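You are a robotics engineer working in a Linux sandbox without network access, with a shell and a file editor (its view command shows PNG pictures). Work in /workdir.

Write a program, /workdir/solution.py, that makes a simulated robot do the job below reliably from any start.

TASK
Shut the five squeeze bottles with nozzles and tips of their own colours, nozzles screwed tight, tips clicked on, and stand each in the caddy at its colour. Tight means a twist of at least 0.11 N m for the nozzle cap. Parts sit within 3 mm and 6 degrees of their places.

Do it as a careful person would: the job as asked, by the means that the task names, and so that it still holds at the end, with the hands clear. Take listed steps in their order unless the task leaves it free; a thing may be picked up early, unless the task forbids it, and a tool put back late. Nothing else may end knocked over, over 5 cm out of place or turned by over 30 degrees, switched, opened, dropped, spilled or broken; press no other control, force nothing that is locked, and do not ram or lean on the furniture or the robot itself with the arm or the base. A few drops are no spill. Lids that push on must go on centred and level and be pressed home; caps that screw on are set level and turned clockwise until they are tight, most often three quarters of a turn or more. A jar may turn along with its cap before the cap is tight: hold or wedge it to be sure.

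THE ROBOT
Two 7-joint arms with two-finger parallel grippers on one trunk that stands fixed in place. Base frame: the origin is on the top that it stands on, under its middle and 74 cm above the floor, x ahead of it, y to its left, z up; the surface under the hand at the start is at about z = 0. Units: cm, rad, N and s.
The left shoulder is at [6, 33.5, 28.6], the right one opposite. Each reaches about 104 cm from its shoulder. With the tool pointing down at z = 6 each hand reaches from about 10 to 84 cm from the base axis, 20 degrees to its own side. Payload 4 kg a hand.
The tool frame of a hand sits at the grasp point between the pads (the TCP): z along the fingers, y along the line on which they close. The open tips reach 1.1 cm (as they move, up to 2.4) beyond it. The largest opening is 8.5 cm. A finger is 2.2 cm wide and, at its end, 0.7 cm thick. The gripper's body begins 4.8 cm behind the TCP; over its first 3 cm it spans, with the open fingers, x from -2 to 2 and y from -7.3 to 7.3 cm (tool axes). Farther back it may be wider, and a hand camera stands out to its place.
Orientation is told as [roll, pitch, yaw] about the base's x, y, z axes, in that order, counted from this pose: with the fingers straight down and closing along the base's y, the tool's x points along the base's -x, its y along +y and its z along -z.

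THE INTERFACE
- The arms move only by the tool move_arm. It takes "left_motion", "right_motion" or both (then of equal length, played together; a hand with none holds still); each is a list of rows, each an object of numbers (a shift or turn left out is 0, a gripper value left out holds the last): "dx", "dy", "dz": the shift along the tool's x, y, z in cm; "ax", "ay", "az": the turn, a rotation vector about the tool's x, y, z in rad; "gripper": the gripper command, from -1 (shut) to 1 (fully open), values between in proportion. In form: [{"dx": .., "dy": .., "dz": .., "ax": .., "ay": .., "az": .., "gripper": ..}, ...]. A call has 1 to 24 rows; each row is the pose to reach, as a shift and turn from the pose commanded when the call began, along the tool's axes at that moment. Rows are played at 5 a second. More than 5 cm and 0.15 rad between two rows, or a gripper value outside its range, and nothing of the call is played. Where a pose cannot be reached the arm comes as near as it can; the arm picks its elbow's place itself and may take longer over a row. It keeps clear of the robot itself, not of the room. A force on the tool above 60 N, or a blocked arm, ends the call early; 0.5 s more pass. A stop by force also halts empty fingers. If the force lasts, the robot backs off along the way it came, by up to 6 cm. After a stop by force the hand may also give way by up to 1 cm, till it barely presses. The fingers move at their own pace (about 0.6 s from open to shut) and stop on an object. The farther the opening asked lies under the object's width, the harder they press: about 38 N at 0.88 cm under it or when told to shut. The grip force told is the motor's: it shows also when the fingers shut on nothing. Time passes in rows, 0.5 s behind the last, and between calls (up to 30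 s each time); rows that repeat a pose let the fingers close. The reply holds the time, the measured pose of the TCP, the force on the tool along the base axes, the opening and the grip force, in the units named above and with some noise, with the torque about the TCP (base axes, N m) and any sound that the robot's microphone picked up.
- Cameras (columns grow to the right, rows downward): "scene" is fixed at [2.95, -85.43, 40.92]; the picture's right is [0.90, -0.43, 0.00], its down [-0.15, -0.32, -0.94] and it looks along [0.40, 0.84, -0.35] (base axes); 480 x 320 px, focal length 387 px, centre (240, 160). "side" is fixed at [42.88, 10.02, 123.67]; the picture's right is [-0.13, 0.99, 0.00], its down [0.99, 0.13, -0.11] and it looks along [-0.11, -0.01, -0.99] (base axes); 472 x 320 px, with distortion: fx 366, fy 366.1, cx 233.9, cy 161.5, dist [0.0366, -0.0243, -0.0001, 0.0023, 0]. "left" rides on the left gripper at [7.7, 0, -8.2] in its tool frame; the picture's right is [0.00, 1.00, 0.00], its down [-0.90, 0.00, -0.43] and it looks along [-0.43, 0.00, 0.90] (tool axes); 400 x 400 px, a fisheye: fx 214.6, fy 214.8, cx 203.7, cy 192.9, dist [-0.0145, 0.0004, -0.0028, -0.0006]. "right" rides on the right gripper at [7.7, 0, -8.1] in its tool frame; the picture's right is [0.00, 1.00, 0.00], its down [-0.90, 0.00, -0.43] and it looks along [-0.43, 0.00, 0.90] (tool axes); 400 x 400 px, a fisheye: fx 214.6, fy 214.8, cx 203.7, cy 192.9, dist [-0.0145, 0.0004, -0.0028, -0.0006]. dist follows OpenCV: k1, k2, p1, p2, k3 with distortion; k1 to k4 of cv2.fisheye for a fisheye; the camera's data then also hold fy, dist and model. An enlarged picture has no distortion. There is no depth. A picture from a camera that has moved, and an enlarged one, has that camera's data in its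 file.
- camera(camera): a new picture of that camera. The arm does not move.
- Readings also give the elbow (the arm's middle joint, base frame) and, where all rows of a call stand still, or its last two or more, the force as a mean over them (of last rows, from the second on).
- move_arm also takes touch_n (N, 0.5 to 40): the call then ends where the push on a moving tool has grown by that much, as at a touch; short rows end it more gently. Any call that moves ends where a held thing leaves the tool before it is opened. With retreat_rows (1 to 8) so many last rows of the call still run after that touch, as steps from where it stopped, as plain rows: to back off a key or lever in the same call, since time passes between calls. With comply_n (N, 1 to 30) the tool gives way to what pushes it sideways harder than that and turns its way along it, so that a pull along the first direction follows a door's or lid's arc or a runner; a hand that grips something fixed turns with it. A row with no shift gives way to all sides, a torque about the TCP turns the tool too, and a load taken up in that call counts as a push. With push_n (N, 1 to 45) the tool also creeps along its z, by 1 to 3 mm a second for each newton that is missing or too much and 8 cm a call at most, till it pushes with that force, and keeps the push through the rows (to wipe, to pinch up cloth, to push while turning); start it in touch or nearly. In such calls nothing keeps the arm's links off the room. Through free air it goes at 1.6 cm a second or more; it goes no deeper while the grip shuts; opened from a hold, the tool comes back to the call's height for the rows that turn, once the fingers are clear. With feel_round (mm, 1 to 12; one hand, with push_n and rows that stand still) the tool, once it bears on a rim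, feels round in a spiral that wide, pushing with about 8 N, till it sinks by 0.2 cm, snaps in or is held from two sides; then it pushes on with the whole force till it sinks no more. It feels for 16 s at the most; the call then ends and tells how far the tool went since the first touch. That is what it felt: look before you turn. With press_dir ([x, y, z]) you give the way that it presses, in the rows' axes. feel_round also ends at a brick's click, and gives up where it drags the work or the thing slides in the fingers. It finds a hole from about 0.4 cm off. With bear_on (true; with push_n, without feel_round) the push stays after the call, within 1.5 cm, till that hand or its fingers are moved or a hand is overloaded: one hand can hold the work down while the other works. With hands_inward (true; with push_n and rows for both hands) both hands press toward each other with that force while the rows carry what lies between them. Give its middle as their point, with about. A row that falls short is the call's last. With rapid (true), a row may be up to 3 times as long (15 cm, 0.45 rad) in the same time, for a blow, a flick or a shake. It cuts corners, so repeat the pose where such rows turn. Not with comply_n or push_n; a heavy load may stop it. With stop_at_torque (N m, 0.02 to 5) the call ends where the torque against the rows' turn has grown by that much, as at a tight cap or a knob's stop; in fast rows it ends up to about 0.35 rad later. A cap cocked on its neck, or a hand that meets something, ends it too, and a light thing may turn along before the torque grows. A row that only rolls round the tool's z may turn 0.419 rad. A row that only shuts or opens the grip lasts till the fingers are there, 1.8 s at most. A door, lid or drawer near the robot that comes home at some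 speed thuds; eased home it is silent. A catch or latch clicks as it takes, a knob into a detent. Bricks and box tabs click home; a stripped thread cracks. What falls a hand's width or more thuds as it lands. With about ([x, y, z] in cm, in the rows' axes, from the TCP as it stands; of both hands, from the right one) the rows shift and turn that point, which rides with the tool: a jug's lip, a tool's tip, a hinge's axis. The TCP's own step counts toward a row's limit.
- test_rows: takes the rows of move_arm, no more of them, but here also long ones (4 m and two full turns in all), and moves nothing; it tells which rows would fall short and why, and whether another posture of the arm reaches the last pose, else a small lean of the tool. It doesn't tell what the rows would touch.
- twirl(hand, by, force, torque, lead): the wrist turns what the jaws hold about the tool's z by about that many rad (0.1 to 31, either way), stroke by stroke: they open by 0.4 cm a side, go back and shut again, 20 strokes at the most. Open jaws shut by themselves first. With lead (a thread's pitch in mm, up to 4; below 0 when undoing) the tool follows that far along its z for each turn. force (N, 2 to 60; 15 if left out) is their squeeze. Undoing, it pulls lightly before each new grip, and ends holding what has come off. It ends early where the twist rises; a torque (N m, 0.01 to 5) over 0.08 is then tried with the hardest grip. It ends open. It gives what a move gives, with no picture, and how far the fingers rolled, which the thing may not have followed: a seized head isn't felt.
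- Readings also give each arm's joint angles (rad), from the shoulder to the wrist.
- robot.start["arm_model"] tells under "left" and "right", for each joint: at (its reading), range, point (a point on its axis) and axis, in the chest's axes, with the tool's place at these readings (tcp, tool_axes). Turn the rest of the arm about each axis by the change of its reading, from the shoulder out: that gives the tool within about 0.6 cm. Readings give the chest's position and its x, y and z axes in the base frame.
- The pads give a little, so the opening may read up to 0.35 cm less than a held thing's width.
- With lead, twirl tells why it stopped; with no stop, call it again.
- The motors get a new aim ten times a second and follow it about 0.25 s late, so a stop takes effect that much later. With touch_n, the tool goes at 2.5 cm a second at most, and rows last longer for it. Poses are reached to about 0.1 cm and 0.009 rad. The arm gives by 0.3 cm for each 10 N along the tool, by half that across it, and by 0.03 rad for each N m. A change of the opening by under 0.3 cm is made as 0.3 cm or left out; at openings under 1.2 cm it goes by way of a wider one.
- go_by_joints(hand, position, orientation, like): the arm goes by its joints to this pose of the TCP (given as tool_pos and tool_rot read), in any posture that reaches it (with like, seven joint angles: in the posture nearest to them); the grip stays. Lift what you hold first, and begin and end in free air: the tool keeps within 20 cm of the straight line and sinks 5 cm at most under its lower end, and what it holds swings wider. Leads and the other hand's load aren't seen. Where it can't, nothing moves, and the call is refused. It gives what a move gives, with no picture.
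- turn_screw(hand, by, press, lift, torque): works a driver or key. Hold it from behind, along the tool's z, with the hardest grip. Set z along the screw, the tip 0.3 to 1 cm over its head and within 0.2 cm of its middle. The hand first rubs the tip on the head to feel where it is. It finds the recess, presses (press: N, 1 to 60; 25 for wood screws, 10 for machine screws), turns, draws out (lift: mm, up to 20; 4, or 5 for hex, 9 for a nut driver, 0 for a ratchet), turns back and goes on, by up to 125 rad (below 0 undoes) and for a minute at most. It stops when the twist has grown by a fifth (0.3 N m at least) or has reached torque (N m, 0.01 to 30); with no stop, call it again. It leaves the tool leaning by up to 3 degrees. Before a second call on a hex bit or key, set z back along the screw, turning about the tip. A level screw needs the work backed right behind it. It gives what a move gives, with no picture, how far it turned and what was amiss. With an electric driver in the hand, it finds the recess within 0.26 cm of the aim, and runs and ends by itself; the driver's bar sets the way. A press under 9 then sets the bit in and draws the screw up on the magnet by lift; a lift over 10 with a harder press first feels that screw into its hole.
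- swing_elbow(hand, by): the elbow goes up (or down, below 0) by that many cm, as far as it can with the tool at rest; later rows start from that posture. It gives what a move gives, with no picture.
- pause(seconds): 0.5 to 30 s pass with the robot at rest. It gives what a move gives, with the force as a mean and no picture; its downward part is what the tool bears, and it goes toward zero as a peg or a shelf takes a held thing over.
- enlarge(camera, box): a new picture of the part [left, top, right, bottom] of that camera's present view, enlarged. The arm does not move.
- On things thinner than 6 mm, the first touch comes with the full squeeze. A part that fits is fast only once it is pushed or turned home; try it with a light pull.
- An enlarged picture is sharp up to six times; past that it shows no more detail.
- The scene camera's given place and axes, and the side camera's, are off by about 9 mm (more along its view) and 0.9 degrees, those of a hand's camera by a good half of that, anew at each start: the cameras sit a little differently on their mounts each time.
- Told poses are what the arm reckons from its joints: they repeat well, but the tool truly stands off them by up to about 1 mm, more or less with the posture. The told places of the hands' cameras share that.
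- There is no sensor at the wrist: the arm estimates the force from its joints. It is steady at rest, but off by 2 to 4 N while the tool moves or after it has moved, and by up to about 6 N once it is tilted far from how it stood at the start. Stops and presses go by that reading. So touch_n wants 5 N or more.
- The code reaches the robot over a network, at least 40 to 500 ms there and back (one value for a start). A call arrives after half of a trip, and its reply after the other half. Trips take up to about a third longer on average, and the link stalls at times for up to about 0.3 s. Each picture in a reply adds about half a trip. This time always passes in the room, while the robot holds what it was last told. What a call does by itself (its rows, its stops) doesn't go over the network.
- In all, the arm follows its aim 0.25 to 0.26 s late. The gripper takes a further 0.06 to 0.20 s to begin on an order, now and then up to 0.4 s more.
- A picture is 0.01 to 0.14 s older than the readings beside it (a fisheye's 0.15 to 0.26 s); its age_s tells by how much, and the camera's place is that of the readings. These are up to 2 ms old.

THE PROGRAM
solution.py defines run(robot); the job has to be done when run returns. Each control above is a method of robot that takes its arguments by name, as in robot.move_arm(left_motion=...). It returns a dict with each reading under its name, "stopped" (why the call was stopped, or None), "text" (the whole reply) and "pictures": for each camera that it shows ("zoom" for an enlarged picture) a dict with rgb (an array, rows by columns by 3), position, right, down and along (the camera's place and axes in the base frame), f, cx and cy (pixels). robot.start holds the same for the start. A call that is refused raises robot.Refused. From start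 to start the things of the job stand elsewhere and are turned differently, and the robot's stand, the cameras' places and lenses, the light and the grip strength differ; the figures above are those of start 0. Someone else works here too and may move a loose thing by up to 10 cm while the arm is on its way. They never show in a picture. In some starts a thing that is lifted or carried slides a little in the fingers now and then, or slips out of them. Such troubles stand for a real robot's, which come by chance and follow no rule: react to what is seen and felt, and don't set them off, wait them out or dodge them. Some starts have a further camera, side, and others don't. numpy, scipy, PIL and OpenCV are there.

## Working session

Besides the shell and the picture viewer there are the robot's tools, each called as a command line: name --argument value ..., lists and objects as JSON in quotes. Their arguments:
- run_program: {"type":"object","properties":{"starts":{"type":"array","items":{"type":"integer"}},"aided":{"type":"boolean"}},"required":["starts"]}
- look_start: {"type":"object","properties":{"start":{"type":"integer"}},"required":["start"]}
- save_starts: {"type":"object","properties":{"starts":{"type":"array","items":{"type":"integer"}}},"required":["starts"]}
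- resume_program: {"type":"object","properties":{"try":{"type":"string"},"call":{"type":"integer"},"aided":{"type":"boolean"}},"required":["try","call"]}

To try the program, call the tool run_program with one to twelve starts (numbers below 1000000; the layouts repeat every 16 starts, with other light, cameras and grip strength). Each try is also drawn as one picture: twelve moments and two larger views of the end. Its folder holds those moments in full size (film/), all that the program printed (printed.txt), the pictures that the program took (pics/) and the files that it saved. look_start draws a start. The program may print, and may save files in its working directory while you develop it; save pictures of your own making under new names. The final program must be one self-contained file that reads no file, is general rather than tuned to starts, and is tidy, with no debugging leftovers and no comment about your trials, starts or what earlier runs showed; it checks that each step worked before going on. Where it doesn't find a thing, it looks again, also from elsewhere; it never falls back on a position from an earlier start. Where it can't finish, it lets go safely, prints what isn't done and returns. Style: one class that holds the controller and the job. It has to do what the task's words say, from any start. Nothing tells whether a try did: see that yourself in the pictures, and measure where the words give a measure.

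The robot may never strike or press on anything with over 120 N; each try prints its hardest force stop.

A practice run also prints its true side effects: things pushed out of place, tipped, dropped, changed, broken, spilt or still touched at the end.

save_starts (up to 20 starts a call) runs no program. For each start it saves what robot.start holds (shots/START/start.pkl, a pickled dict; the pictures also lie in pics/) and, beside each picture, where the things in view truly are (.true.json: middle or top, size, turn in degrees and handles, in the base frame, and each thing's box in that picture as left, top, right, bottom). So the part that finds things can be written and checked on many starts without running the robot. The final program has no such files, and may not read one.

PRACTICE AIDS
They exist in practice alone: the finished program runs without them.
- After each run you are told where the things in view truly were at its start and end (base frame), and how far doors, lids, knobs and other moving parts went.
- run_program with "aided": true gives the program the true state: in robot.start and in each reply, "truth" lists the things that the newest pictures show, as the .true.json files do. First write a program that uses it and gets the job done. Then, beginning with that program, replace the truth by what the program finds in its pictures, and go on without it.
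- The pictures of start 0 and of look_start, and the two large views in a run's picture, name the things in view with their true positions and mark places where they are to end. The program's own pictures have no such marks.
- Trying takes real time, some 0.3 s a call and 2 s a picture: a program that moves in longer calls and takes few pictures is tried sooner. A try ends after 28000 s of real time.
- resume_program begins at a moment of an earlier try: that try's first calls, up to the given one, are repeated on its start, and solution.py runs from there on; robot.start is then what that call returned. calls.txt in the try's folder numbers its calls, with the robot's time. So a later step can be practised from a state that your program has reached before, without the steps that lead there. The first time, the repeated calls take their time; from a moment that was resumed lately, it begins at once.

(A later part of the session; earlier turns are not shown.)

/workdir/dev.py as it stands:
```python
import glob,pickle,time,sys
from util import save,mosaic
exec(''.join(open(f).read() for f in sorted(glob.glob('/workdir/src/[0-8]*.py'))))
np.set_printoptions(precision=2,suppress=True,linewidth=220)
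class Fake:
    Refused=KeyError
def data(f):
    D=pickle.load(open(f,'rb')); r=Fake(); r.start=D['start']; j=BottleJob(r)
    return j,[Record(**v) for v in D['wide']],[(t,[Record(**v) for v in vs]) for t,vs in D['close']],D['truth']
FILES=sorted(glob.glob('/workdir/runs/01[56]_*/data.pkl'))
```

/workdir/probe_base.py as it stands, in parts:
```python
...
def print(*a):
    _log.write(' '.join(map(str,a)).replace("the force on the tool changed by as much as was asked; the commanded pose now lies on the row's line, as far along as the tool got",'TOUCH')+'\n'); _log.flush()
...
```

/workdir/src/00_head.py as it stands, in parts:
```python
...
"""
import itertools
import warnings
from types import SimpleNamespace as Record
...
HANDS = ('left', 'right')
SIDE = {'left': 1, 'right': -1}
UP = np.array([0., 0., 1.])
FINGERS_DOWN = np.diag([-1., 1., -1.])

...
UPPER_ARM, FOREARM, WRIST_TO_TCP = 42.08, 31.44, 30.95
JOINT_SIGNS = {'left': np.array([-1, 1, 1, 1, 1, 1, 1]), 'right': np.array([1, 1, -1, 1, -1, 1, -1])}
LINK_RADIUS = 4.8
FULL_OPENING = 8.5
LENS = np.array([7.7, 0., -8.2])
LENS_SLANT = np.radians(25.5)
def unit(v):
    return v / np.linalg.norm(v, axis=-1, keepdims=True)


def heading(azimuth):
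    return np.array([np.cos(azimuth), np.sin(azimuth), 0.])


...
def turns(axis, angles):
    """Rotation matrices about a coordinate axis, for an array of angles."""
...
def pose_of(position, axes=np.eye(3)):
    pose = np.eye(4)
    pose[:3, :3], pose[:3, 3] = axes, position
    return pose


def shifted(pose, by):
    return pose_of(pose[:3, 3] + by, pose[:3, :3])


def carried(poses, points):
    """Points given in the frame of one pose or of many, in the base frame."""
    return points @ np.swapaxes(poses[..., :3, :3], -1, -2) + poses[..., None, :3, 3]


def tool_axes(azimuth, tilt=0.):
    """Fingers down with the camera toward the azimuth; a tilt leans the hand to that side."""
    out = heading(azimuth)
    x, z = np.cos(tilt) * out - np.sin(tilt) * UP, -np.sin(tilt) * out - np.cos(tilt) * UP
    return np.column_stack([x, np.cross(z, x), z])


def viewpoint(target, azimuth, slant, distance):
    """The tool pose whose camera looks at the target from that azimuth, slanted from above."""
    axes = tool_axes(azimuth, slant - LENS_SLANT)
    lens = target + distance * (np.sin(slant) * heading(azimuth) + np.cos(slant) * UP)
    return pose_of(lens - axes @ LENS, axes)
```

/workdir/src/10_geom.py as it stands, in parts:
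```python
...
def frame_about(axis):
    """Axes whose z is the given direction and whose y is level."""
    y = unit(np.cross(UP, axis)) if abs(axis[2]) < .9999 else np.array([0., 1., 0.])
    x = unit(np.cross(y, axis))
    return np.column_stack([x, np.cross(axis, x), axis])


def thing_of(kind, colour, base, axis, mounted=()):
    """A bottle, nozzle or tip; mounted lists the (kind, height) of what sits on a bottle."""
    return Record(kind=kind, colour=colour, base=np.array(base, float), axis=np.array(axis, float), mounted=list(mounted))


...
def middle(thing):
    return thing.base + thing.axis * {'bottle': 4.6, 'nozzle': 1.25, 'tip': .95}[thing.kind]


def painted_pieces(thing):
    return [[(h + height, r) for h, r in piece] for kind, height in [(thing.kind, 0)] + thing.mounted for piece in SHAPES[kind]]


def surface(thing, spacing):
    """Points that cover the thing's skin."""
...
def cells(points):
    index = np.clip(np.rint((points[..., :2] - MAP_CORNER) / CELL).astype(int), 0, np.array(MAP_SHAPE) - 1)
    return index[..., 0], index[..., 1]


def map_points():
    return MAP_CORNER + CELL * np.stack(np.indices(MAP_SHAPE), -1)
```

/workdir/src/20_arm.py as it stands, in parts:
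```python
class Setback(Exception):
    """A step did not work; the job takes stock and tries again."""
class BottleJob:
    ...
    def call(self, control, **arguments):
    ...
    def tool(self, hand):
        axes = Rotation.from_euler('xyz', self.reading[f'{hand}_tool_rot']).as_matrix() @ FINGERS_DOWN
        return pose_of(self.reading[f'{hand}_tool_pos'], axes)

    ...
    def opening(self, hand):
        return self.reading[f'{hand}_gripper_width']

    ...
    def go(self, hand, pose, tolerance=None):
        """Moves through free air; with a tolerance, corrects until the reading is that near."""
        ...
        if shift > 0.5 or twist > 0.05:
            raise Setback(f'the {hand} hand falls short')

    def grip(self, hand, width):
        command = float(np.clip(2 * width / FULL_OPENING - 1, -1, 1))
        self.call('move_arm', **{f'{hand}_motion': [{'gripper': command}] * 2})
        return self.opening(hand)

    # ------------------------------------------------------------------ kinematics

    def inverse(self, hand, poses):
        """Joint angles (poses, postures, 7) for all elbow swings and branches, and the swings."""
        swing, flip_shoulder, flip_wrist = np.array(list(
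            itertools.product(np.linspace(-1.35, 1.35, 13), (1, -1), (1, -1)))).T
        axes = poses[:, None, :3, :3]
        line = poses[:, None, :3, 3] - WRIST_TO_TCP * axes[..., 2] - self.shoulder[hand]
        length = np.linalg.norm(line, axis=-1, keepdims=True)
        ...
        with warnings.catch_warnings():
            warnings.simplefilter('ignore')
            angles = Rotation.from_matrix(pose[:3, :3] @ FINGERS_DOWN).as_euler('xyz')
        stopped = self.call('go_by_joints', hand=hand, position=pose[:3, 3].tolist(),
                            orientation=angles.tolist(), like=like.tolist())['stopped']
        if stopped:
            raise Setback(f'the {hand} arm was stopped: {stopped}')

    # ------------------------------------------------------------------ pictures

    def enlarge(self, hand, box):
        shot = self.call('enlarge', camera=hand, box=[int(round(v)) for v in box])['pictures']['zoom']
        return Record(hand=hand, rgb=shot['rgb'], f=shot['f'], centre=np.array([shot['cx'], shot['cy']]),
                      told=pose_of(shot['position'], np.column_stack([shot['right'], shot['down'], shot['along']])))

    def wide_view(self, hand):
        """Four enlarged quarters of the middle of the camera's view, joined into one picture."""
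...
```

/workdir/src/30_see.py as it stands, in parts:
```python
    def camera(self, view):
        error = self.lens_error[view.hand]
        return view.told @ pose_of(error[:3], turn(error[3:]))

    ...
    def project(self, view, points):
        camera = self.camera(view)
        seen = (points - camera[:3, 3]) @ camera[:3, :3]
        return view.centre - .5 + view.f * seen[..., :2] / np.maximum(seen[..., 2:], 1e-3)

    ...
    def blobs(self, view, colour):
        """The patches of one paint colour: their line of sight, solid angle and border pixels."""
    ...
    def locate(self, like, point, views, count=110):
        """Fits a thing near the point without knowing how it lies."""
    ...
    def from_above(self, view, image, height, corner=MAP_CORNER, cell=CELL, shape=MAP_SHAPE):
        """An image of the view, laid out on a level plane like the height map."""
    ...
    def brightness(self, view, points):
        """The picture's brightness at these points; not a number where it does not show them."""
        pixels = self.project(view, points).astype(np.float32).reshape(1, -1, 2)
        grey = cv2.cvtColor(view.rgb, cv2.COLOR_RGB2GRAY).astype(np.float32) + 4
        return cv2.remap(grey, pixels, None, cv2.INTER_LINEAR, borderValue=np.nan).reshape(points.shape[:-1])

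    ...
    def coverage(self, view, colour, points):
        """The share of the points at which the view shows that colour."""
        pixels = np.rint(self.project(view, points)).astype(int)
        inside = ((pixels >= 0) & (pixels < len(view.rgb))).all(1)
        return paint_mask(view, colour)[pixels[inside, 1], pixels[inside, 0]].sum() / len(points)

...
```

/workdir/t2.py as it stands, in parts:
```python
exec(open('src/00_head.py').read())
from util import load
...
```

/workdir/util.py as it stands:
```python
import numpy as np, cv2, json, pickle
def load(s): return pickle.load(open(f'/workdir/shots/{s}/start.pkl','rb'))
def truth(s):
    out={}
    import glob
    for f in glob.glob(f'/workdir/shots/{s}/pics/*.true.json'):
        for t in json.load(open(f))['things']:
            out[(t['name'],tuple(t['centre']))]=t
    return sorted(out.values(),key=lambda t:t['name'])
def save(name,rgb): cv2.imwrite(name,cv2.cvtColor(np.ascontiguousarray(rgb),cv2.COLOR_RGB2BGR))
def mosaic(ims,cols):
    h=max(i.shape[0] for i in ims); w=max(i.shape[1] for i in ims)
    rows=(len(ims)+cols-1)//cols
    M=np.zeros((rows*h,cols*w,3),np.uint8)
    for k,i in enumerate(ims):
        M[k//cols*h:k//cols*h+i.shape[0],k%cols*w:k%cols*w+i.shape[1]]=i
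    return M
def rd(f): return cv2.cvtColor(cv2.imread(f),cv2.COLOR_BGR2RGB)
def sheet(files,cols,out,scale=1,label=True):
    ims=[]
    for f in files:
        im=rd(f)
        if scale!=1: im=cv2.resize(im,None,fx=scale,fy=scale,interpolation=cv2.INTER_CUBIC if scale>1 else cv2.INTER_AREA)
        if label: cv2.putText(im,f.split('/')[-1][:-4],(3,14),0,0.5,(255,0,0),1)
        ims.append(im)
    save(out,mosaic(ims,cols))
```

```bash
cd /workdir && cat > t8.py <<'E'
from dev import *
j,W,C,T=data(FILES[3])
print(j.joint_range['left'].T); print(j.joint_range['right'].T)
print(open(FILES[3].replace('data.pkl','log.txt')).read()[:1500])
save('v/a.png',mosaic([cv2.resize(v.rgb,(380,380),interpolation=cv2.INTER_AREA) for v in W],5))
E
python t8.py
```

```text
[[-3.05 -2.2  -3.05  0.03 -3.05 -2.04 -3.05]
 [ 3.05  2.2   3.05  2.53  3.05  2.04  3.05]]
[[-3.05 -2.2  -3.05  0.03 -3.05 -2.04 -3.05]
 [ 3.05  2.2   3.05  2.53  3.05  2.04  3.05]]
left [32. 42. 36.] [-1.65  0.59 -2.1   1.77  0.5   1.68  2.67] [ 0.09  0.04  0.06 -0.02  0.05  0.01 -0.02] 3.3
right [ 43. -17.  34.] [ 0.03  0.15 -0.5   1.62  0.15  1.27  2.59] [-0.01  0.02 -0.02 -0.02  0.02  0.   -0.01] 1.8
right [ 27. -12.  35.] [-0.05  0.24 -0.94  1.59  0.05  1.66  2.59] [ 0.02  0.03  0.01 -0.02  0.02 -0.   -0.01] 2.8
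right [ 19. -54.  35.] [ 0.34 -0.5   0.63  2.   -2.63 -1.46  1.95] [ 0.01 -0.03 -0.    0.02  0.01 -0.   -0.01] 13.6
right [ 44. -54.  35.] [-1.08  0.35 -0.96  1.44 -2.71 -1.48  1.68] [ 0.03  0.03  0.01 -0.02  0.02 -0.01 -0.  ] 5.7
right [ 24. -24.  32.] [-1.14  0.62 -2.75  2.22 -2.54 -1.55  1.43] [ 0.09  0.01  0.12 -0.01  0.07  0.    0.01] 5.9
right [ 32. -42.  36.] [-1.65  0.59 -2.1   1.77 -2.64 -1.68  1.17] [ 0.08  0.03  0.07 -0.02  0.04 -0.   -0.  ] 3.2
left [43. 17. 34.] [-0.57  0.38 -1.44  1.62  0.49  1.39  2.23] [ 0.07  0.03  0.06 -0.03  0.03  0.01 -0.  ] 3.5
left [27. 12. 35.] [-0.25  0.36 -1.31  1.59  0.16  1.68  2.41] [ 0.04  0.04  0.02 -0.03  0.04  0.   -0.02] 2.6
left [19. 54. 35.] [ 0.34 -0.5   0.63  2.   -2.63 -1.46  1.95] [-0.01 -0.02 -0.01  0.02  0.01 -0.   -0.01] 13.4
left [44. 54. 35.] [-1.08  0.35 -0.96  1.44 -2.71 -1.48  1.68] [ 0.03  0.03  0.01 -0.02  0.03 -0.   -0.01] 5.6
left [24. 24. 32.] [-1.14  0.62 -2.75  2.22 -2.54 -1.55  1.43] [ 0.09  0.02  0.11 -0.01  0.07  0.    0.  ] 6.0
left [32. 42. 36.] [-1.65  0.59 -2.1   1.77 -2.64 -1.68  1.17] [ 0.07  0.03  0.07 -0.02  0.04  0.   -0.01] 3.2
right [ 28.5 -32.2  21. ] [-1.0
```

View /workdir/v/a.png

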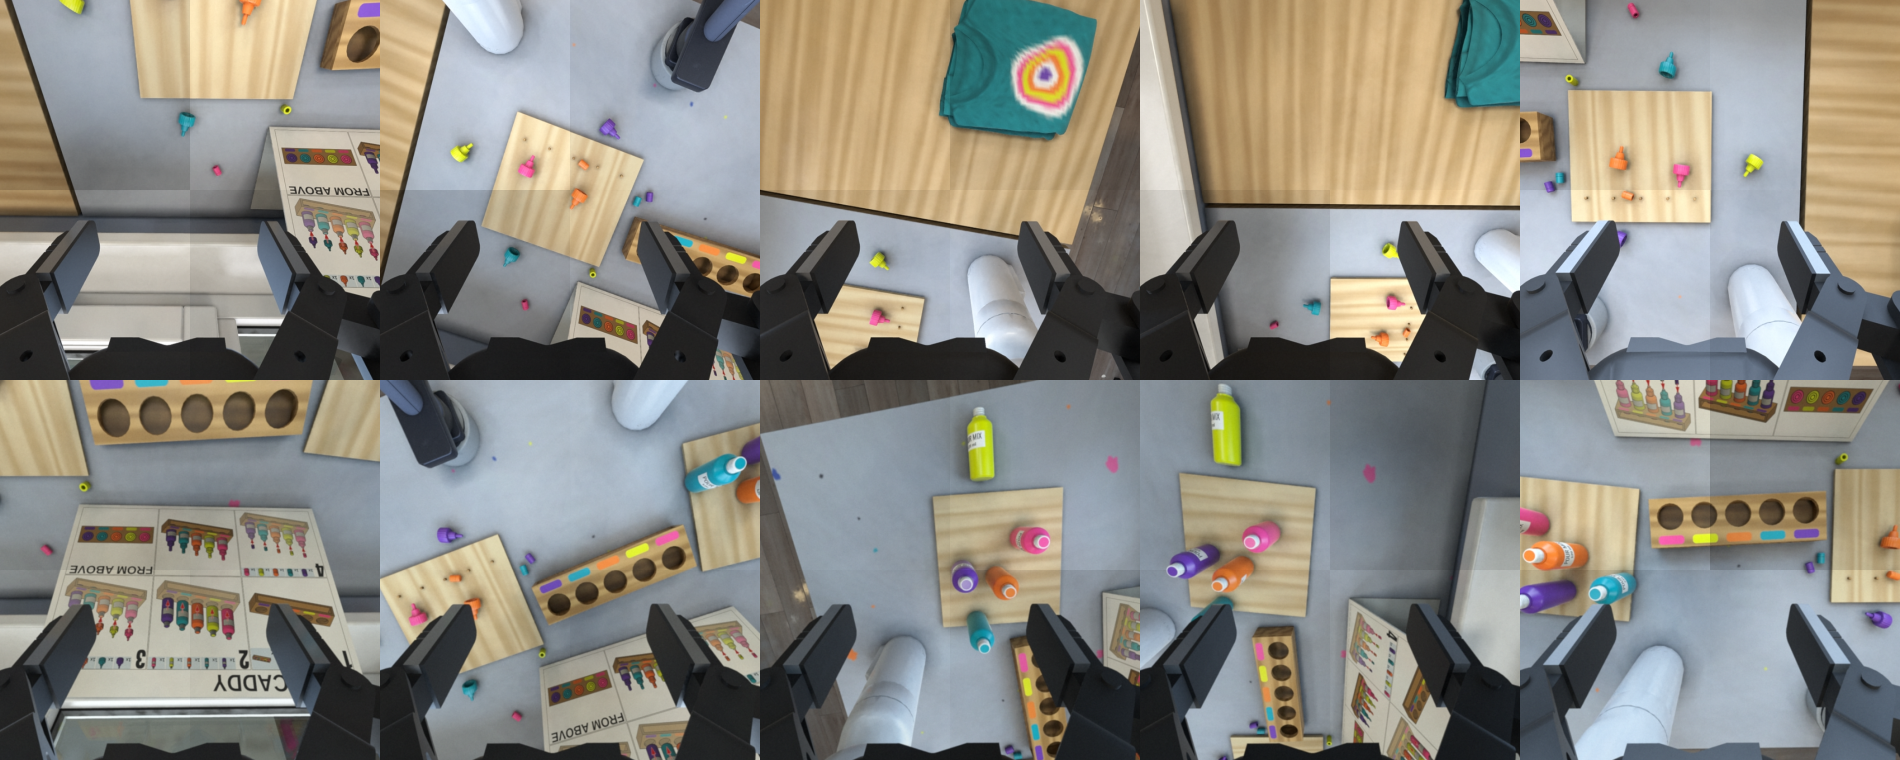

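```bash
cd /workdir && python - <<'E'
import re
s=open('src/20_arm.py').read()
a=s.index('    # ------------------------------------------------------------------ kinematics')
b=s.index('    # ------------------------------------------------------------------ pictures')
new='''    # ------------------------------------------------------------------ kinematics and ways

    def inverse(self, hand, poses):
        """Joint angles (poses, postures, 7) for all elbow swings and both shoulder branches."""
        axes = poses[:, None, :3, :3]
        line = poses[:, None, :3, 3] - WRIST_TO_TCP * axes[..., 2] - self.shoulder[hand]
        length = np.linalg.norm(line, axis=-1, keepdims=True)
        along = line / length
        cosine = np.clip((UPPER_ARM ** 2 + length ** 2 - FOREARM ** 2) / (2 * UPPER_ARM * length), -1, 1)
        lean = UP + [0, .3 * SIDE[hand], 0]
        high = unit(lean - (along @ lean)[..., None] * along)
        out = np.cos(SWINGS)[:, None] * high + np.sin(SWINGS)[:, None] * np.cross(along, high)
        sine = np.sqrt(1 - cosine ** 2)
        upper, across = cosine * along + sine * out, sine * along - cosine * out
        bend = np.arccos(np.clip(np.sum(unit(line - UPPER_ARM * upper) * upper, -1), -1, 1))
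        frame = np.stack([across, np.cross(upper, across), upper], -1)
        wrist = np.swapaxes(frame @ turns(1, bend), -1, -2) @ axes @ np.diag([-1., -1., 1.])

        def zyz(m, sign):
            return [np.arctan2(sign * m[..., 1, 2], sign * m[..., 0, 2]),
                    sign * np.arccos(np.clip(m[..., 2, 2], -1, 1)),
                    np.arctan2(sign * m[..., 2, 1], -sign * m[..., 2, 0])]

        return np.stack(zyz(frame, BRANCHES) + [bend] + zyz(wrist, 1), -1) * JOINT_SIGNS[hand]

    def forward(self, hand, joints):
        """The tool's pose, and points along the middle of the arm's links, for joint angles (..., 7)."""
        a = np.moveaxis(joints * JOINT_SIGNS[hand], -1, 0)
        upper = turns(2, a[0]) @ turns(1, a[1]) @ turns(2, a[2])
        fore = upper @ turns(1, a[3])
        axes = fore @ turns(2, a[4]) @ turns(1, a[5]) @ turns(2, a[6]) @ np.diag([-1., -1., 1.])
        elbow = self.shoulder[hand] + UPPER_ARM * upper[..., 2]
        wrist = elbow + FOREARM * fore[..., 2]
        pose = np.zeros(joints.shape[:-1] + (4, 4))
        pose[..., :3, :3], pose[..., :3, 3], pose[..., 3, 3] = axes, wrist + WRIST_TO_TCP * axes[..., 2], 1
        links = [start[..., None, :] + np.array(steps)[:, None] * frame[..., None, :, 2] for start, frame, steps in (
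            (elbow, upper, range(-20, 0, 5)), (elbow, fore, range(0, 31, 5)), (wrist, axes, range(0, 17, 4)))]
        return pose, np.concatenate(links, -2)

    def headroom(self, points, margin):
        """How far sets of points (..., n, 3) stay above everything on the table, past a margin to all sides."""
        if margin not in self.swollen:
            sizes = {tuple(1 + 2 * np.ceil(margin / CELL * heading(a)[:2] - .3).astype(int)) for a in (.26, .79, 1.31)}
            self.swollen[margin] = np.max([cv2.dilate(self.heights, np.ones(size, np.uint8)) for size in sizes], 0)
        return (points[..., 2] - self.swollen[margin][cells(points)]).min(-1) - margin

    def hand_room(self, poses, opening):
        """The headroom of the hand at these poses."""
        pads, body = hand_points(opening)
        return np.minimum(self.headroom(carried(poses, pads), PAD_MARGIN), self.headroom(carried(poses, body), .7))

    def postures(self, hand, poses):
        """Joint angles at the first pose from which straight moves reach the others; best first, with costs."""
        joints = self.inverse(hand, np.array(poses))
        low, high = self.joint_range[hand].T
        margin = np.minimum(joints - low, high - joints).min((0, 2))
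        smooth = np.abs(np.diff(joints, axis=0)).max((0, 2), initial=0) < 1.5
        free = (self.headroom(self.forward(hand, joints)[1], LINK_MARGIN) > 0).all(0)
        straightest = joints[..., [3, 5]].min((0, 2))
        cost = (.8 * SWINGS ** 2 + .25 * np.abs(joints[0] - self.joints(hand)).max(-1)
                + 4 * np.maximum(0, .35 - margin) + 3 * np.maximum(0, .6 - straightest))
        order = [k for k in np.argsort(cost) if margin[k] > .08 and smooth[k] and free[k] and straightest[k] > .25]
        return joints[0, order], cost[order]

    def outside(self, hand, joints):
        """Points on the hand and on what it holds, and along the links, at these joint angles."""
        pose, links = self.forward(hand, joints)
        points = list(hand_points(self.opening(hand))) + ([surface(self.held[hand], 1.)] if self.held[hand] else [])
        return carried(pose, np.concatenate(points)), links

    def arm_gap(self, hand, path):
        """The least distance between this arm, along a path of joint angles, and the other one."""
        radii = (0, LINK_RADIUS)
        others = zip(self.outside(OTHER[hand], self.joints(OTHER[hand])), radii)
        return min(cKDTree(theirs).query(mine.reshape(-1, 3), distance_upper_bound=20)[0].min() - a - b
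                   for (theirs, a), (mine, b) in itertools.product(others, zip(self.outside(hand, path), radii)))

    def ways(self, hand, goal):
        """Lists of joint angles that lead to the goal clear of the room; the simplest first.

        The first and the last leg of each are straight up and straight down.
        """
        low, high = self.joint_range[hand].T

        def raised(joints):
            pose = self.forward(hand, joints)[0]
            found = [joints]
            for options in self.inverse(hand, np.array([shifted(pose, UP * rise) for rise in range(5, 31, 5)])):
                nearest = options[np.argmin(np.abs(options - found[-1]).sum(1))]
                if np.abs(nearest - found[-1]).max() > .8 or np.minimum(nearest - low, high - nearest).min() < .03:
                    break
                found.append(nearest)
            return found

        def clear(a, b):
            points, links = self.outside(hand, between([a, b]))
            tcp = self.forward(hand, between([a, b]))[0][:, :3, 3]
            chord = unit(tcp[-1] - tcp[0] + 1e-6)
            return (self.headroom(points, TRAVEL_MARGIN).min() > 0 and self.headroom(links, LINK_MARGIN + 1.5).min() > 0
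                    and np.linalg.norm(np.cross(tcp - tcp[0], chord), axis=1).max() < 17
                    and tcp[:, 2].min() > tcp[[0, -1], 2].min() - 4)

        starts, ends = raised(self.joints(hand)), raised(goal)
        pairs = sorted(itertools.product(range(len(starts)), range(len(ends))), key=lambda pair: sum(pair) + .1 * max(pair))
        for i, k in pairs:
            if clear(starts[i], ends[k]):
                yield [starts[i], ends[k]]
        for i, k in pairs[::3]:
            for x, y, share in itertools.product((30, 40), (40, 15), (.5, 0, 1)):
                mixed = (1 - share) * starts[i] + share * ends[k]
                for options in self.inverse(hand, np.array([pose_of([x, y * SIDE[hand], 36], tool_axes(np.pi))])):
                    via = np.r_[options[np.argmin(np.abs(options - mixed)[:, :5].sum(1) + 2 * SWINGS ** 2), :6], mixed[6]]
                    if clear(starts[i], via) and clear(via, ends[k]):
                        yield [starts[i], via, ends[k]]

    def go_by_joints(self, hand, joints):
        pose = self.forward(hand, joints)[0]
        with warnings.catch_warnings():
            warnings.simplefilter('ignore')
            angles = Rotation.from_matrix(pose[:3, :3] @ FINGERS_DOWN).as_euler('xyz')
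        return self.call('go_by_joints', hand=hand, position=pose[:3, 3].tolist(),
                         orientation=angles.tolist(), like=joints.tolist())['stopped']

    def travel(self, hand, poses, together=False):
        """Takes the arm to the first pose, in a posture that also reaches the others.

        The other arm makes way where it has to, unless both are to work together.
        """
        for goal in self.postures(hand, poses)[0][:4]:
            for way in itertools.islice(self.ways(hand, goal), 12):
                path = between([self.joints(hand), *way, goal])
                if together:
                    if self.arm_gap(hand, path) < min(2.5, self.arm_gap(hand, path[[0, -1]]) - .3):
                        continue
                else:
                    work = self.inverse(hand, np.array(poses))
                    work = work[:, np.argmin(np.abs(work[0] - goal).sum(1))]
                    if self.arm_gap(hand, np.r_[path, work]) < 5:
                        self.make_way(OTHER[hand], np.r_[path, work])
                if self.follow(hand, way):
                    return self.go(hand, poses[0])
        raise Setback(f'the {hand} arm finds no way')

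    def follow(self, hand, way):
        """Goes along a way; tells whether the robot took all of its legs."""
        if np.abs(way[0] - self.joints(hand)).max() > .01:
            self.go(hand, self.forward(hand, way[0])[0])
        for joints in way[1:]:
            try:
                stopped = self.go_by_joints(hand, joints)
            except Setback:
                return False
            if stopped:
                raise Setback(f'the {hand} arm was stopped: {stopped}')
        return True

    def make_way(self, hand, path=None):
        """Parks the arm on its own side, clear of a path that the other arm is to take."""
        axes = self.tool(hand)[:3, :3]
        level = abs(axes[2, 2]) < .3
        places = [pose_of([x, y * SIDE[hand], 30 if level else 36],
                          tool_axes(-2. * SIDE[hand], -np.pi / 2) if level else tool_axes(-2.2 * SIDE[hand]))
                  for x, y in ((34, 36), (30, 52), (24, 66))]

        def gap(place):
            joints = self.postures(hand, [place])[0]
            if not len(joints):
                return -np.inf
            return 20 if path is None else self.arm_gap(OTHER[hand], path, joints[0])

        self.travel(hand, [next((place for place in places if gap(place) > 6), None) or max(places, key=gap)], together=True)

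'''
s=s[:a]+new+s[b:]
s=s.replace('''    def arm_gap(self, hand, path):
        """The least distance between this arm, along a path of joint angles, and the other one."""
        radii = (0, LINK_RADIUS)
        others = zip(self.outside(OTHER[hand], self.joints(OTHER[hand])), radii)''','''    def arm_gap(self, hand, path, other=None):
        """The least distance between this arm, along a path of joint angles, and the other one."""
        radii = (0, LINK_RADIUS)
        others = zip(self.outside(OTHER[hand], self.joints(OTHER[hand]) if other is None else other), radii)''')
s=s.replace('''        self.travel(hand, [next((place for place in places if gap(place) > 6), None) or max(places, key=gap)], together=True)
''','''        self.travel(hand, [max(places, key=lambda place: min(gap(place), 8))], together=True)
''')
open('src/20_arm.py','w').write(s)
s=open('src/00_head.py').read()
s=s.replace("SIDE = {'left': 1, 'right': -1}\n","SIDE = {'left': 1, 'right': -1}\nOTHER = {'left': 'right', 'right': 'left'}\n")
s=s.replace("LINK_RADIUS = 4.8\n","""SWINGS, BRANCHES = np.tile(np.linspace(-1.35, 1.35, 13), 2), np.repeat([1, -1], 13)
LINK_RADIUS, LINK_MARGIN, PAD_MARGIN, TRAVEL_MARGIN = 4.8, 5.6, .15, 3.
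""")
s=s.replace("import itertools\n","import functools\nimport itertools\n")
s+='''def between(corners):
    """Joint angles in small steps along straight legs."""
    return np.concatenate([np.linspace(a, b, 3 + int(np.abs(b - a).max() / .15 + np.abs(b - a)[:6].max() / .1))
                           for a, b in zip(corners, corners[1:])])


def finger_reach(opening):
    """How far the fingers reach past the TCP."""
    return np.interp(opening, [1.3, 2.8, 4.2, 6, 8.5], [2.4, 2.35, 2.2, 1.88, 1.1])


@functools.lru_cache(64)
def hand_points(opening):
    """Points in the tool frame on the two pads, and on the rest of the hand."""
    def sheet(xs, corners, spacing):
        line = np.concatenate([np.linspace(a, b, 2 + int(np.linalg.norm(np.subtract(b, a)) / spacing))
                               for a, b in zip(corners, corners[1:])])
        return np.array([(x, side * y, z) for x in xs for y, z in line for side in (-1, 1)])

    def block(xs, y, z_low, z_high):
        return sheet(xs, [(0, z_low), (y, z_low), (y, z_high), (0, z_high)], 1.5)

    half, end = opening / 2, finger_reach(opening)
    pads = np.r_[sheet(np.linspace(-1.1, 1.1, 5), [(half, end), (half + .65, end)], .4),
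                 sheet((-1.1, 0, 1.1), [(half, end - 3.7), (half, end), (half + .65, end), (half + .65, end - .6),
                                        (half + 1.4, end - .7), (half + 1.4, end - 3.7)], .6)]
    rings = [(radius * np.cos(a), radius * np.sin(a), z) for a in np.arange(16) * np.pi / 8
             for radius, z in ((3.75, -9.5), (3.75, -11), (4.6, -13))]
    body = np.concatenate([
        sheet((-1.9, 0, 1.9), [(half + 1.4, end - 3.7), (half + 3.4, end - 5), (6.3 + .13 * opening, -7.2), (3.75, -10)], 1.3),
        sheet((-2, 0, 2), [(half, end - 4.5), (min(half, 1.5), -4.8), (0, -4.8)], 1.3), rings,
        block((6.7, 8.3, 10), 1.5, -12, -8.2), block((5, 6.6, 8.2), 4.6, -17, -13.6), block((-5.3, -3.8), 2.5, -12.6, -8.2)])
    return pads, body


'''
open('src/00_head.py','w').write(s)
E
cat > t9.py <<'E'
from dev import *
j,W,C,T=data(FILES[3])
def pillars():
    P=map_points(); H=np.full(MAP_SHAPE,16,'f4')
    for h in HANDS: H[np.linalg.norm(P-j.shoulder[h][:2],axis=-1)<5.2]=34
    H[np.linalg.norm(P,axis=-1)<7]=60; H[(P[...,0]>52)]=28; H[P[...,0]>75]=150
    return H
j.heights=pillars(); j.swollen={}
mask=np.zeros((840,840),'u1'); mask[:]=1
for s in (1,-1): cv2.fillConvexPoly(mask,np.array([[420+s*420,600],[420+s*230,485],[420+s*150,500],[420+s*150,560],[420+s*220,720],[420,740],[420,840],[420+s*420,840]]),0)
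for s in (1,-1): cv2.fillPoly(mask,[np.array([[420+s*420,600],[420+s*230,485],[420+s*150,500],[420+s*150,560],[420+s*220,720],[420,740],[420,840],[420+s*420,840]])],0)
mask[:740,270:570]=1
def cover(specs):
    N=np.zeros(MAP_SHAPE); P=map_points()
    for h in HANDS:
        for x,y,az,sl,d in specs:
            s=SIDE[h]; T=viewpoint(np.array([x,s*y,0.]),np.radians(s*az),np.radians(sl),d)
            q,c=j.postures(h,[T])
            if h=='left': print((x,y,az,sl,d),T[:3,3],q[:1],c[:1],j.hand_room(T,8.5))
            cam=T@pose_of(LENS,np.column_stack([[0,1,0],[-np.cos(LENS_SLANT),0,-np.sin(LENS_SLANT)],[-np.sin(LENS_SLANT),0,np.cos(LENS_SLANT)]]))
            v=Record(hand=h,f=500.,centre=np.full(2,420.),told=cam)
            m=j.from_above(v,mask.astype('f4'),2)>.5
            for hh in HANDS:
                b=j.shoulder[hh][:2]; d_=cam[:2,3]-P; t=np.clip(((b-P)*d_).sum(-1)/(d_**2).sum(-1),0,.8)
                m&=np.linalg.norm(P+t[...,None]*d_-b,axis=-1)>5
            N+=m
    im=(np.array([[0,0,0],[255,0,0],[255,200,0],[0,200,0],[0,120,200],[120,120,255],[255,255,255]])[np.minimum(N,6).astype(int)]).astype('u1')
    a=cells(np.array([0,-70.])); b=cells(np.array([62,75.])); cv2.rectangle(im,(int(a[1]),int(a[0])),(int(b[1]),int(b[0])),(255,0,255),1)
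    return im
A=[(52,16,180,28,48),(27,13,170,10,44),(44,46,-150,20,46),(22,56,-120,15,45),(14,56,-90,8,44)]
B=[(54,14,180,28,48),(28,12,170,10,44),(48,44,-170,22,47),(28,54,-130,15,45),(13,54,-70,14,45),(20,18,-60,12,44)]
save('v/a.png',mosaic([cover(A),cover(B)],2))
E
python t9.py
```

```text
(52, 16, 180, 28, 48) [37.52 16.   34.53] [[-0.55  0.22 -1.31  1.65  0.25  1.41  2.36]] [0.07] 17.228223953128435
(27, 13, 170, 10, 44) [24.62 13.42 33.37] [[-0.39  0.2  -1.26  1.72  0.02  1.56  2.43]] [0.11] 15.868080208208303
(44, 46, -150, 20, 46) [36.33 41.57 34.33] [[-1.43  0.29 -1.46  1.66  0.24  1.53  2.56]] [0.2] 16.975233289159057
(22, 56, -120, 15, 45) [19.21 51.18 34.  ] [[-2.46  0.39 -1.97  1.83  0.26  1.62  2.52]] [0.5] 16.568718918332408
(14, 56, -90, 8, 44) [14.   54.75 33.44] [[-2.6   0.26 -1.57  1.78  0.09  1.62  2.56]] [0.54] 15.90601634703298
(54, 14, 180, 28, 48) [39.52 14.   34.53] [[-0.29  0.25 -1.05  1.57  0.25  1.41  2.36]] [0.08] 17.228223953128435
(28, 12, 170, 10, 44) [25.62 12.42 33.37] [[-0.24  0.22 -1.11  1.69  0.02  1.57  2.43]] [0.11] 15.868080208208303
(48, 44, -170, 22, 47) [37.74 42.19 34.92] [[-1.39  0.43 -1.62  1.63  0.41  1.6   2.72]] [0.28] 17.60776039140891
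(28, 54, -130, 15, 45) [24.42 49.73 34.  ] [[-2.2   0.27 -1.76  1.78  0.18  1.58  2.67]] [0.4] 16.568718918332408
(13, 54, -70, 14, 45) [14.7  49.32 34.09] [[-1.09 -0.19  0.15  1.93 -0.1   1.55  2.47]] [0.37] 16.645570106574795
(20, 18, -60, 12, 44) [21.79 14.9  33.27] [[ 1.   -0.35  0.14  2.07  0.    1.19  0.19]] [0.63] 15.791134970657092
```

View /workdir/v/a.png

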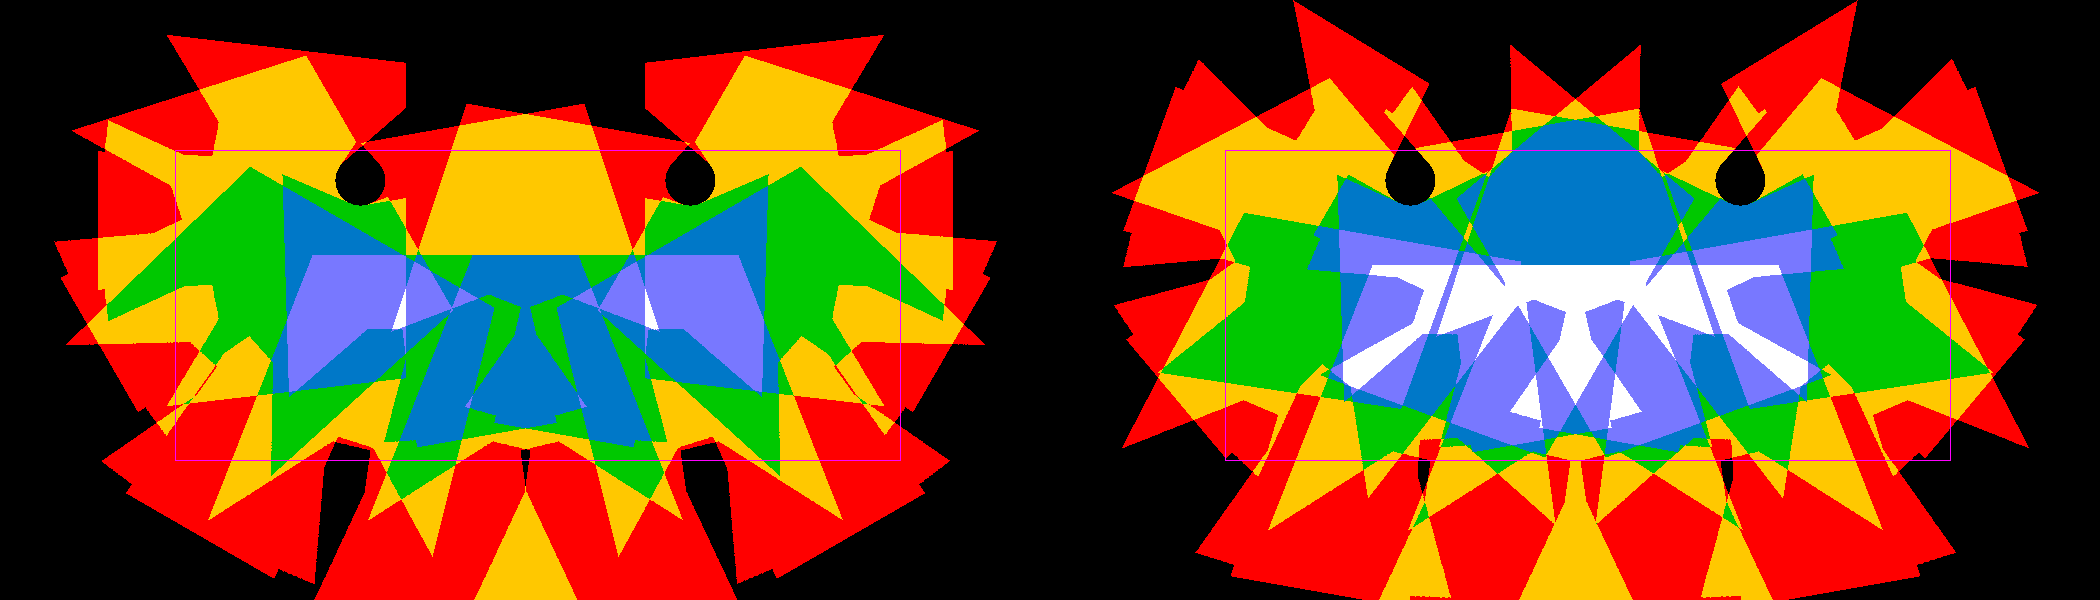

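```bash
cd /workdir && cat > t10.py <<'E'
from dev import *
def profile(j,th,views,hs):
    out=[]
    for v in views:
        eye=j.camera(v)[:3,3]-middle(th); n=unit(eye-(eye@th.axis)*th.axis); s=np.cross(th.axis,n)
        a=np.linspace(-.9,.9,9); ring=.65*(np.outer(np.cos(a),n)+np.outer(np.sin(a),s))
        b=j.brightness(v,th.base+hs[:,None,None]*th.axis+ring)
        out.append(np.nanmean(np.log(b),1))
    return np.array(out)
hs=np.arange(.2,1.71,.025)
for f in FILES:
    j,W,C,T=data(f); j.lens_error,P=pickle.load(open(f.replace('data','cal'),'rb'))
    for tt,vs in C:
        if 'tip' not in tt['name'] or not vs: continue
        c=np.array(tt['centre'])
        col=max(COLOURS,key=lambda col:sum(j.coverage(v,col,c[None]+np.array([[0,0,0],[.3,0,0],[-.3,0,0],[0,.3,0],[0,-.3,0]])) for v in vs))
        th,sh=j.locate(thing_of('tip',col,[0,0,0],UP),c,vs)
        p=profile(j,th,vs,hs)
        d=np.minimum(p[:,:-10],p[:,10:])-p[:,5:-5]; h=hs[5:-5]
        d=d.mean(0)
        print(f[14:26],col[:4],len(vs),'%.2f'%sh,middle(th)-c,'low %.3f high %.3f at %.2f'%(d[(h>.45)&(h<.8)].max(),d[(h>1.1)&(h<1.45)].max(),h[d.argmax()]))
E
python t10.py
```

```text
015_start0/d oran 1 0.98 [-0.05 -0.14 -0.3 ] low -0.001 high 0.241 at 1.20
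015_start0/d purp 2 0.96 [-0.06 -0.06 -0.  ] low 0.006 high 0.352 at 1.22
015_start0/d teal 2 0.94 [-0.03 -0.12 -0.07] low 0.004 high 0.299 at 1.20
015_start0/d pink 2 0.97 [-0.06 -0.07  0.01] low 0.004 high 0.199 at 1.22
015_start0/d yell 2 0.95 [-0.02 -0.04 -0.04] low 0.003 high 0.199 at 1.22
016_start11/ teal 2 0.65 [ 0.04 -0.18  0.25] low 0.002 high 0.198 at 0.92
016_start11/ yell 2 0.97 [ 0.03 -0.07  0.02] low 0.002 high 0.132 at 1.22
016_start11/ purp 2 0.92 [ 0.09 -0.02  0.08] low 0.008 high 0.137 at 1.22
016_start11/ pink 2 0.97 [-0.02 -0.03  0.15] low 0.001 high 0.208 at 1.22
016_start11/ oran 1 0.80 [-0.03 -0.03  0.03] low 0.002 high 0.329 at 1.25
016_start12/ pink 2 0.92 [ 0.09 -0.03 -0.02] low 0.117 high 0.003 at 0.65
016_start12/ yell 1 0.99 [-0.16 -0.06  0.61] low 0.006 high 0.221 at 1.22
016_start12/ oran 1 0.99 [-0.2  -0.05  0.78] low 0.004 high 0.250 at 1.20
016_start12/ teal 2 0.98 [-0.02  0.03 -0.04] low 0.004 high 0.283 at 1.25
016_start12/ purp 2 0.96 [ 0.05 -0.02 -0.07] low 0.006 high 0.119 at 1.20
016_start3/d pink 2 0.93 [ 0.06  0.01 -0.01] low 0.005 high 0.261 at 1.22
016_start3/d oran 2 0.92 [0.02 0.01 0.05] low 0.129 high 0.002 at 0.65
016_start3/d yell 2 0.90 [ 0.12 -0.05 -0.12] low -0.014 high 0.041 at 1.22
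016_start3/d teal 2 0.96 [ 0.04 -0.    0.13] low -0.001 high 0.335 at 1.22
016_start3/d purp 2 0.96 [ 0.16 -0.03 -0.07] low 0.004 high 0.158 at 1.22
016_start4/d pink 2 0.97 [-0.04 -0.01 -0.06] low 0.242 high 0.004 at 0.67
016_start4/d teal 1 0.98 [ 0.09 -0.11  0.13] low 0.006 high 0.323 at 1.20
016_start4/d oran 1 0.98 [-0.21 -0.04  0.54] low 0.006 high 0.193 at 1.20
016_start4/d purp 2 0.92 [ 0.01 -0.07  0.01] low 0.004 high 0.263 at 1.22
016_start4/d yell 1 0.98 [-0.09 -0.01 -0.08] low 0.003 high 0.123 at 1.22
016_start7/d yell 2 0.56 [0.06 0.02 0.01] low 0.034 high -0.000 at 0.75
016_start7/d purp 1 0.95 [ 0.35 -0.03 -1.58] low 0.001 high 0.245 at 1.15
016_start7/d pink 2 0.78 [0.05 0.01 0.04] low -0.000 high 0.092 at 1.20
016_start7/d oran 2 0.97 [ 0.06 -0.03 -0.05] low 0.006 high 0.170 at 1.22
016_start9/d teal 1 0.95 [ 0.08 -0.04 -0.19] low 0.004 high 0.396 at 1.20
016_start9/d yell 2 0.85 [ 0.06  0.02 -0.13] low 0.148 high 0.001 at 0.60
016_start9/d pink 2 0.91 [-0.07  0.01 -0.03] low 0.195 high 0.002 at 0.60
016_start9/d purp 2 0.82 [ 0.13  0.   -0.22] low 0.002 high 0.112 at 1.20
```

```bash
cd /workdir && cat >> dev.py <<'E'
def overlay(j,v,things,size=400):
    im=v.rgb.copy(); k=size/len(im); im=cv2.resize(im,(size,size),interpolation=cv2.INTER_AREA if k<1 else cv2.INTER_CUBIC)
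    for th in things:
        for b in j.blobs(v,th.colour):
            for p in ((b.border+.5)*k).astype(int): im[min(p[1],size-1),min(p[0],size-1)]=(0,255,0)
        for piece in painted_pieces(th):
            a=np.linspace(0,6.283,40); P=np.concatenate([np.c_[r*np.cos(a),r*np.sin(a),np.full(40,h)] for h,r in piece])
            px=(j.project(v,carried(pose_of(th.base,frame_about(th.axis)),P))+.5)*k
            cv2.polylines(im,[cv2.convexHull(np.clip(px,-3000,3000).astype(np.int32))],True,(255,0,0),1)
    return im
E
cat > t10.py <<'E'
from dev import *
ims=[]
for f,col in ((FILES[1],'teal'),(FILES[5],'yellow'),(FILES[5],'pink'),(FILES[6],'purple')):
    j,W,C,T=data(f); j.lens_error,P=pickle.load(open(f.replace('data','cal'),'rb'))
    for tt,vs in C:
        if 'tip' not in tt['name'] or not vs: continue
        c=np.array(tt['centre'])
        if col!=max(COLOURS,key=lambda col:sum(j.coverage(v,col,c[None]+np.array([[0,0,0],[.3,0,0],[-.3,0,0],[0,.3,0],[0,-.3,0]])) for v in vs)): continue
        th,sh=j.locate(thing_of('tip',col,[0,0,0],UP),c,vs)
        ims+=[overlay(j,v,[th]) for v in vs]
save('v/a.png',mosaic(ims,4))
E
python t10.py
```

```text
(no output)
```

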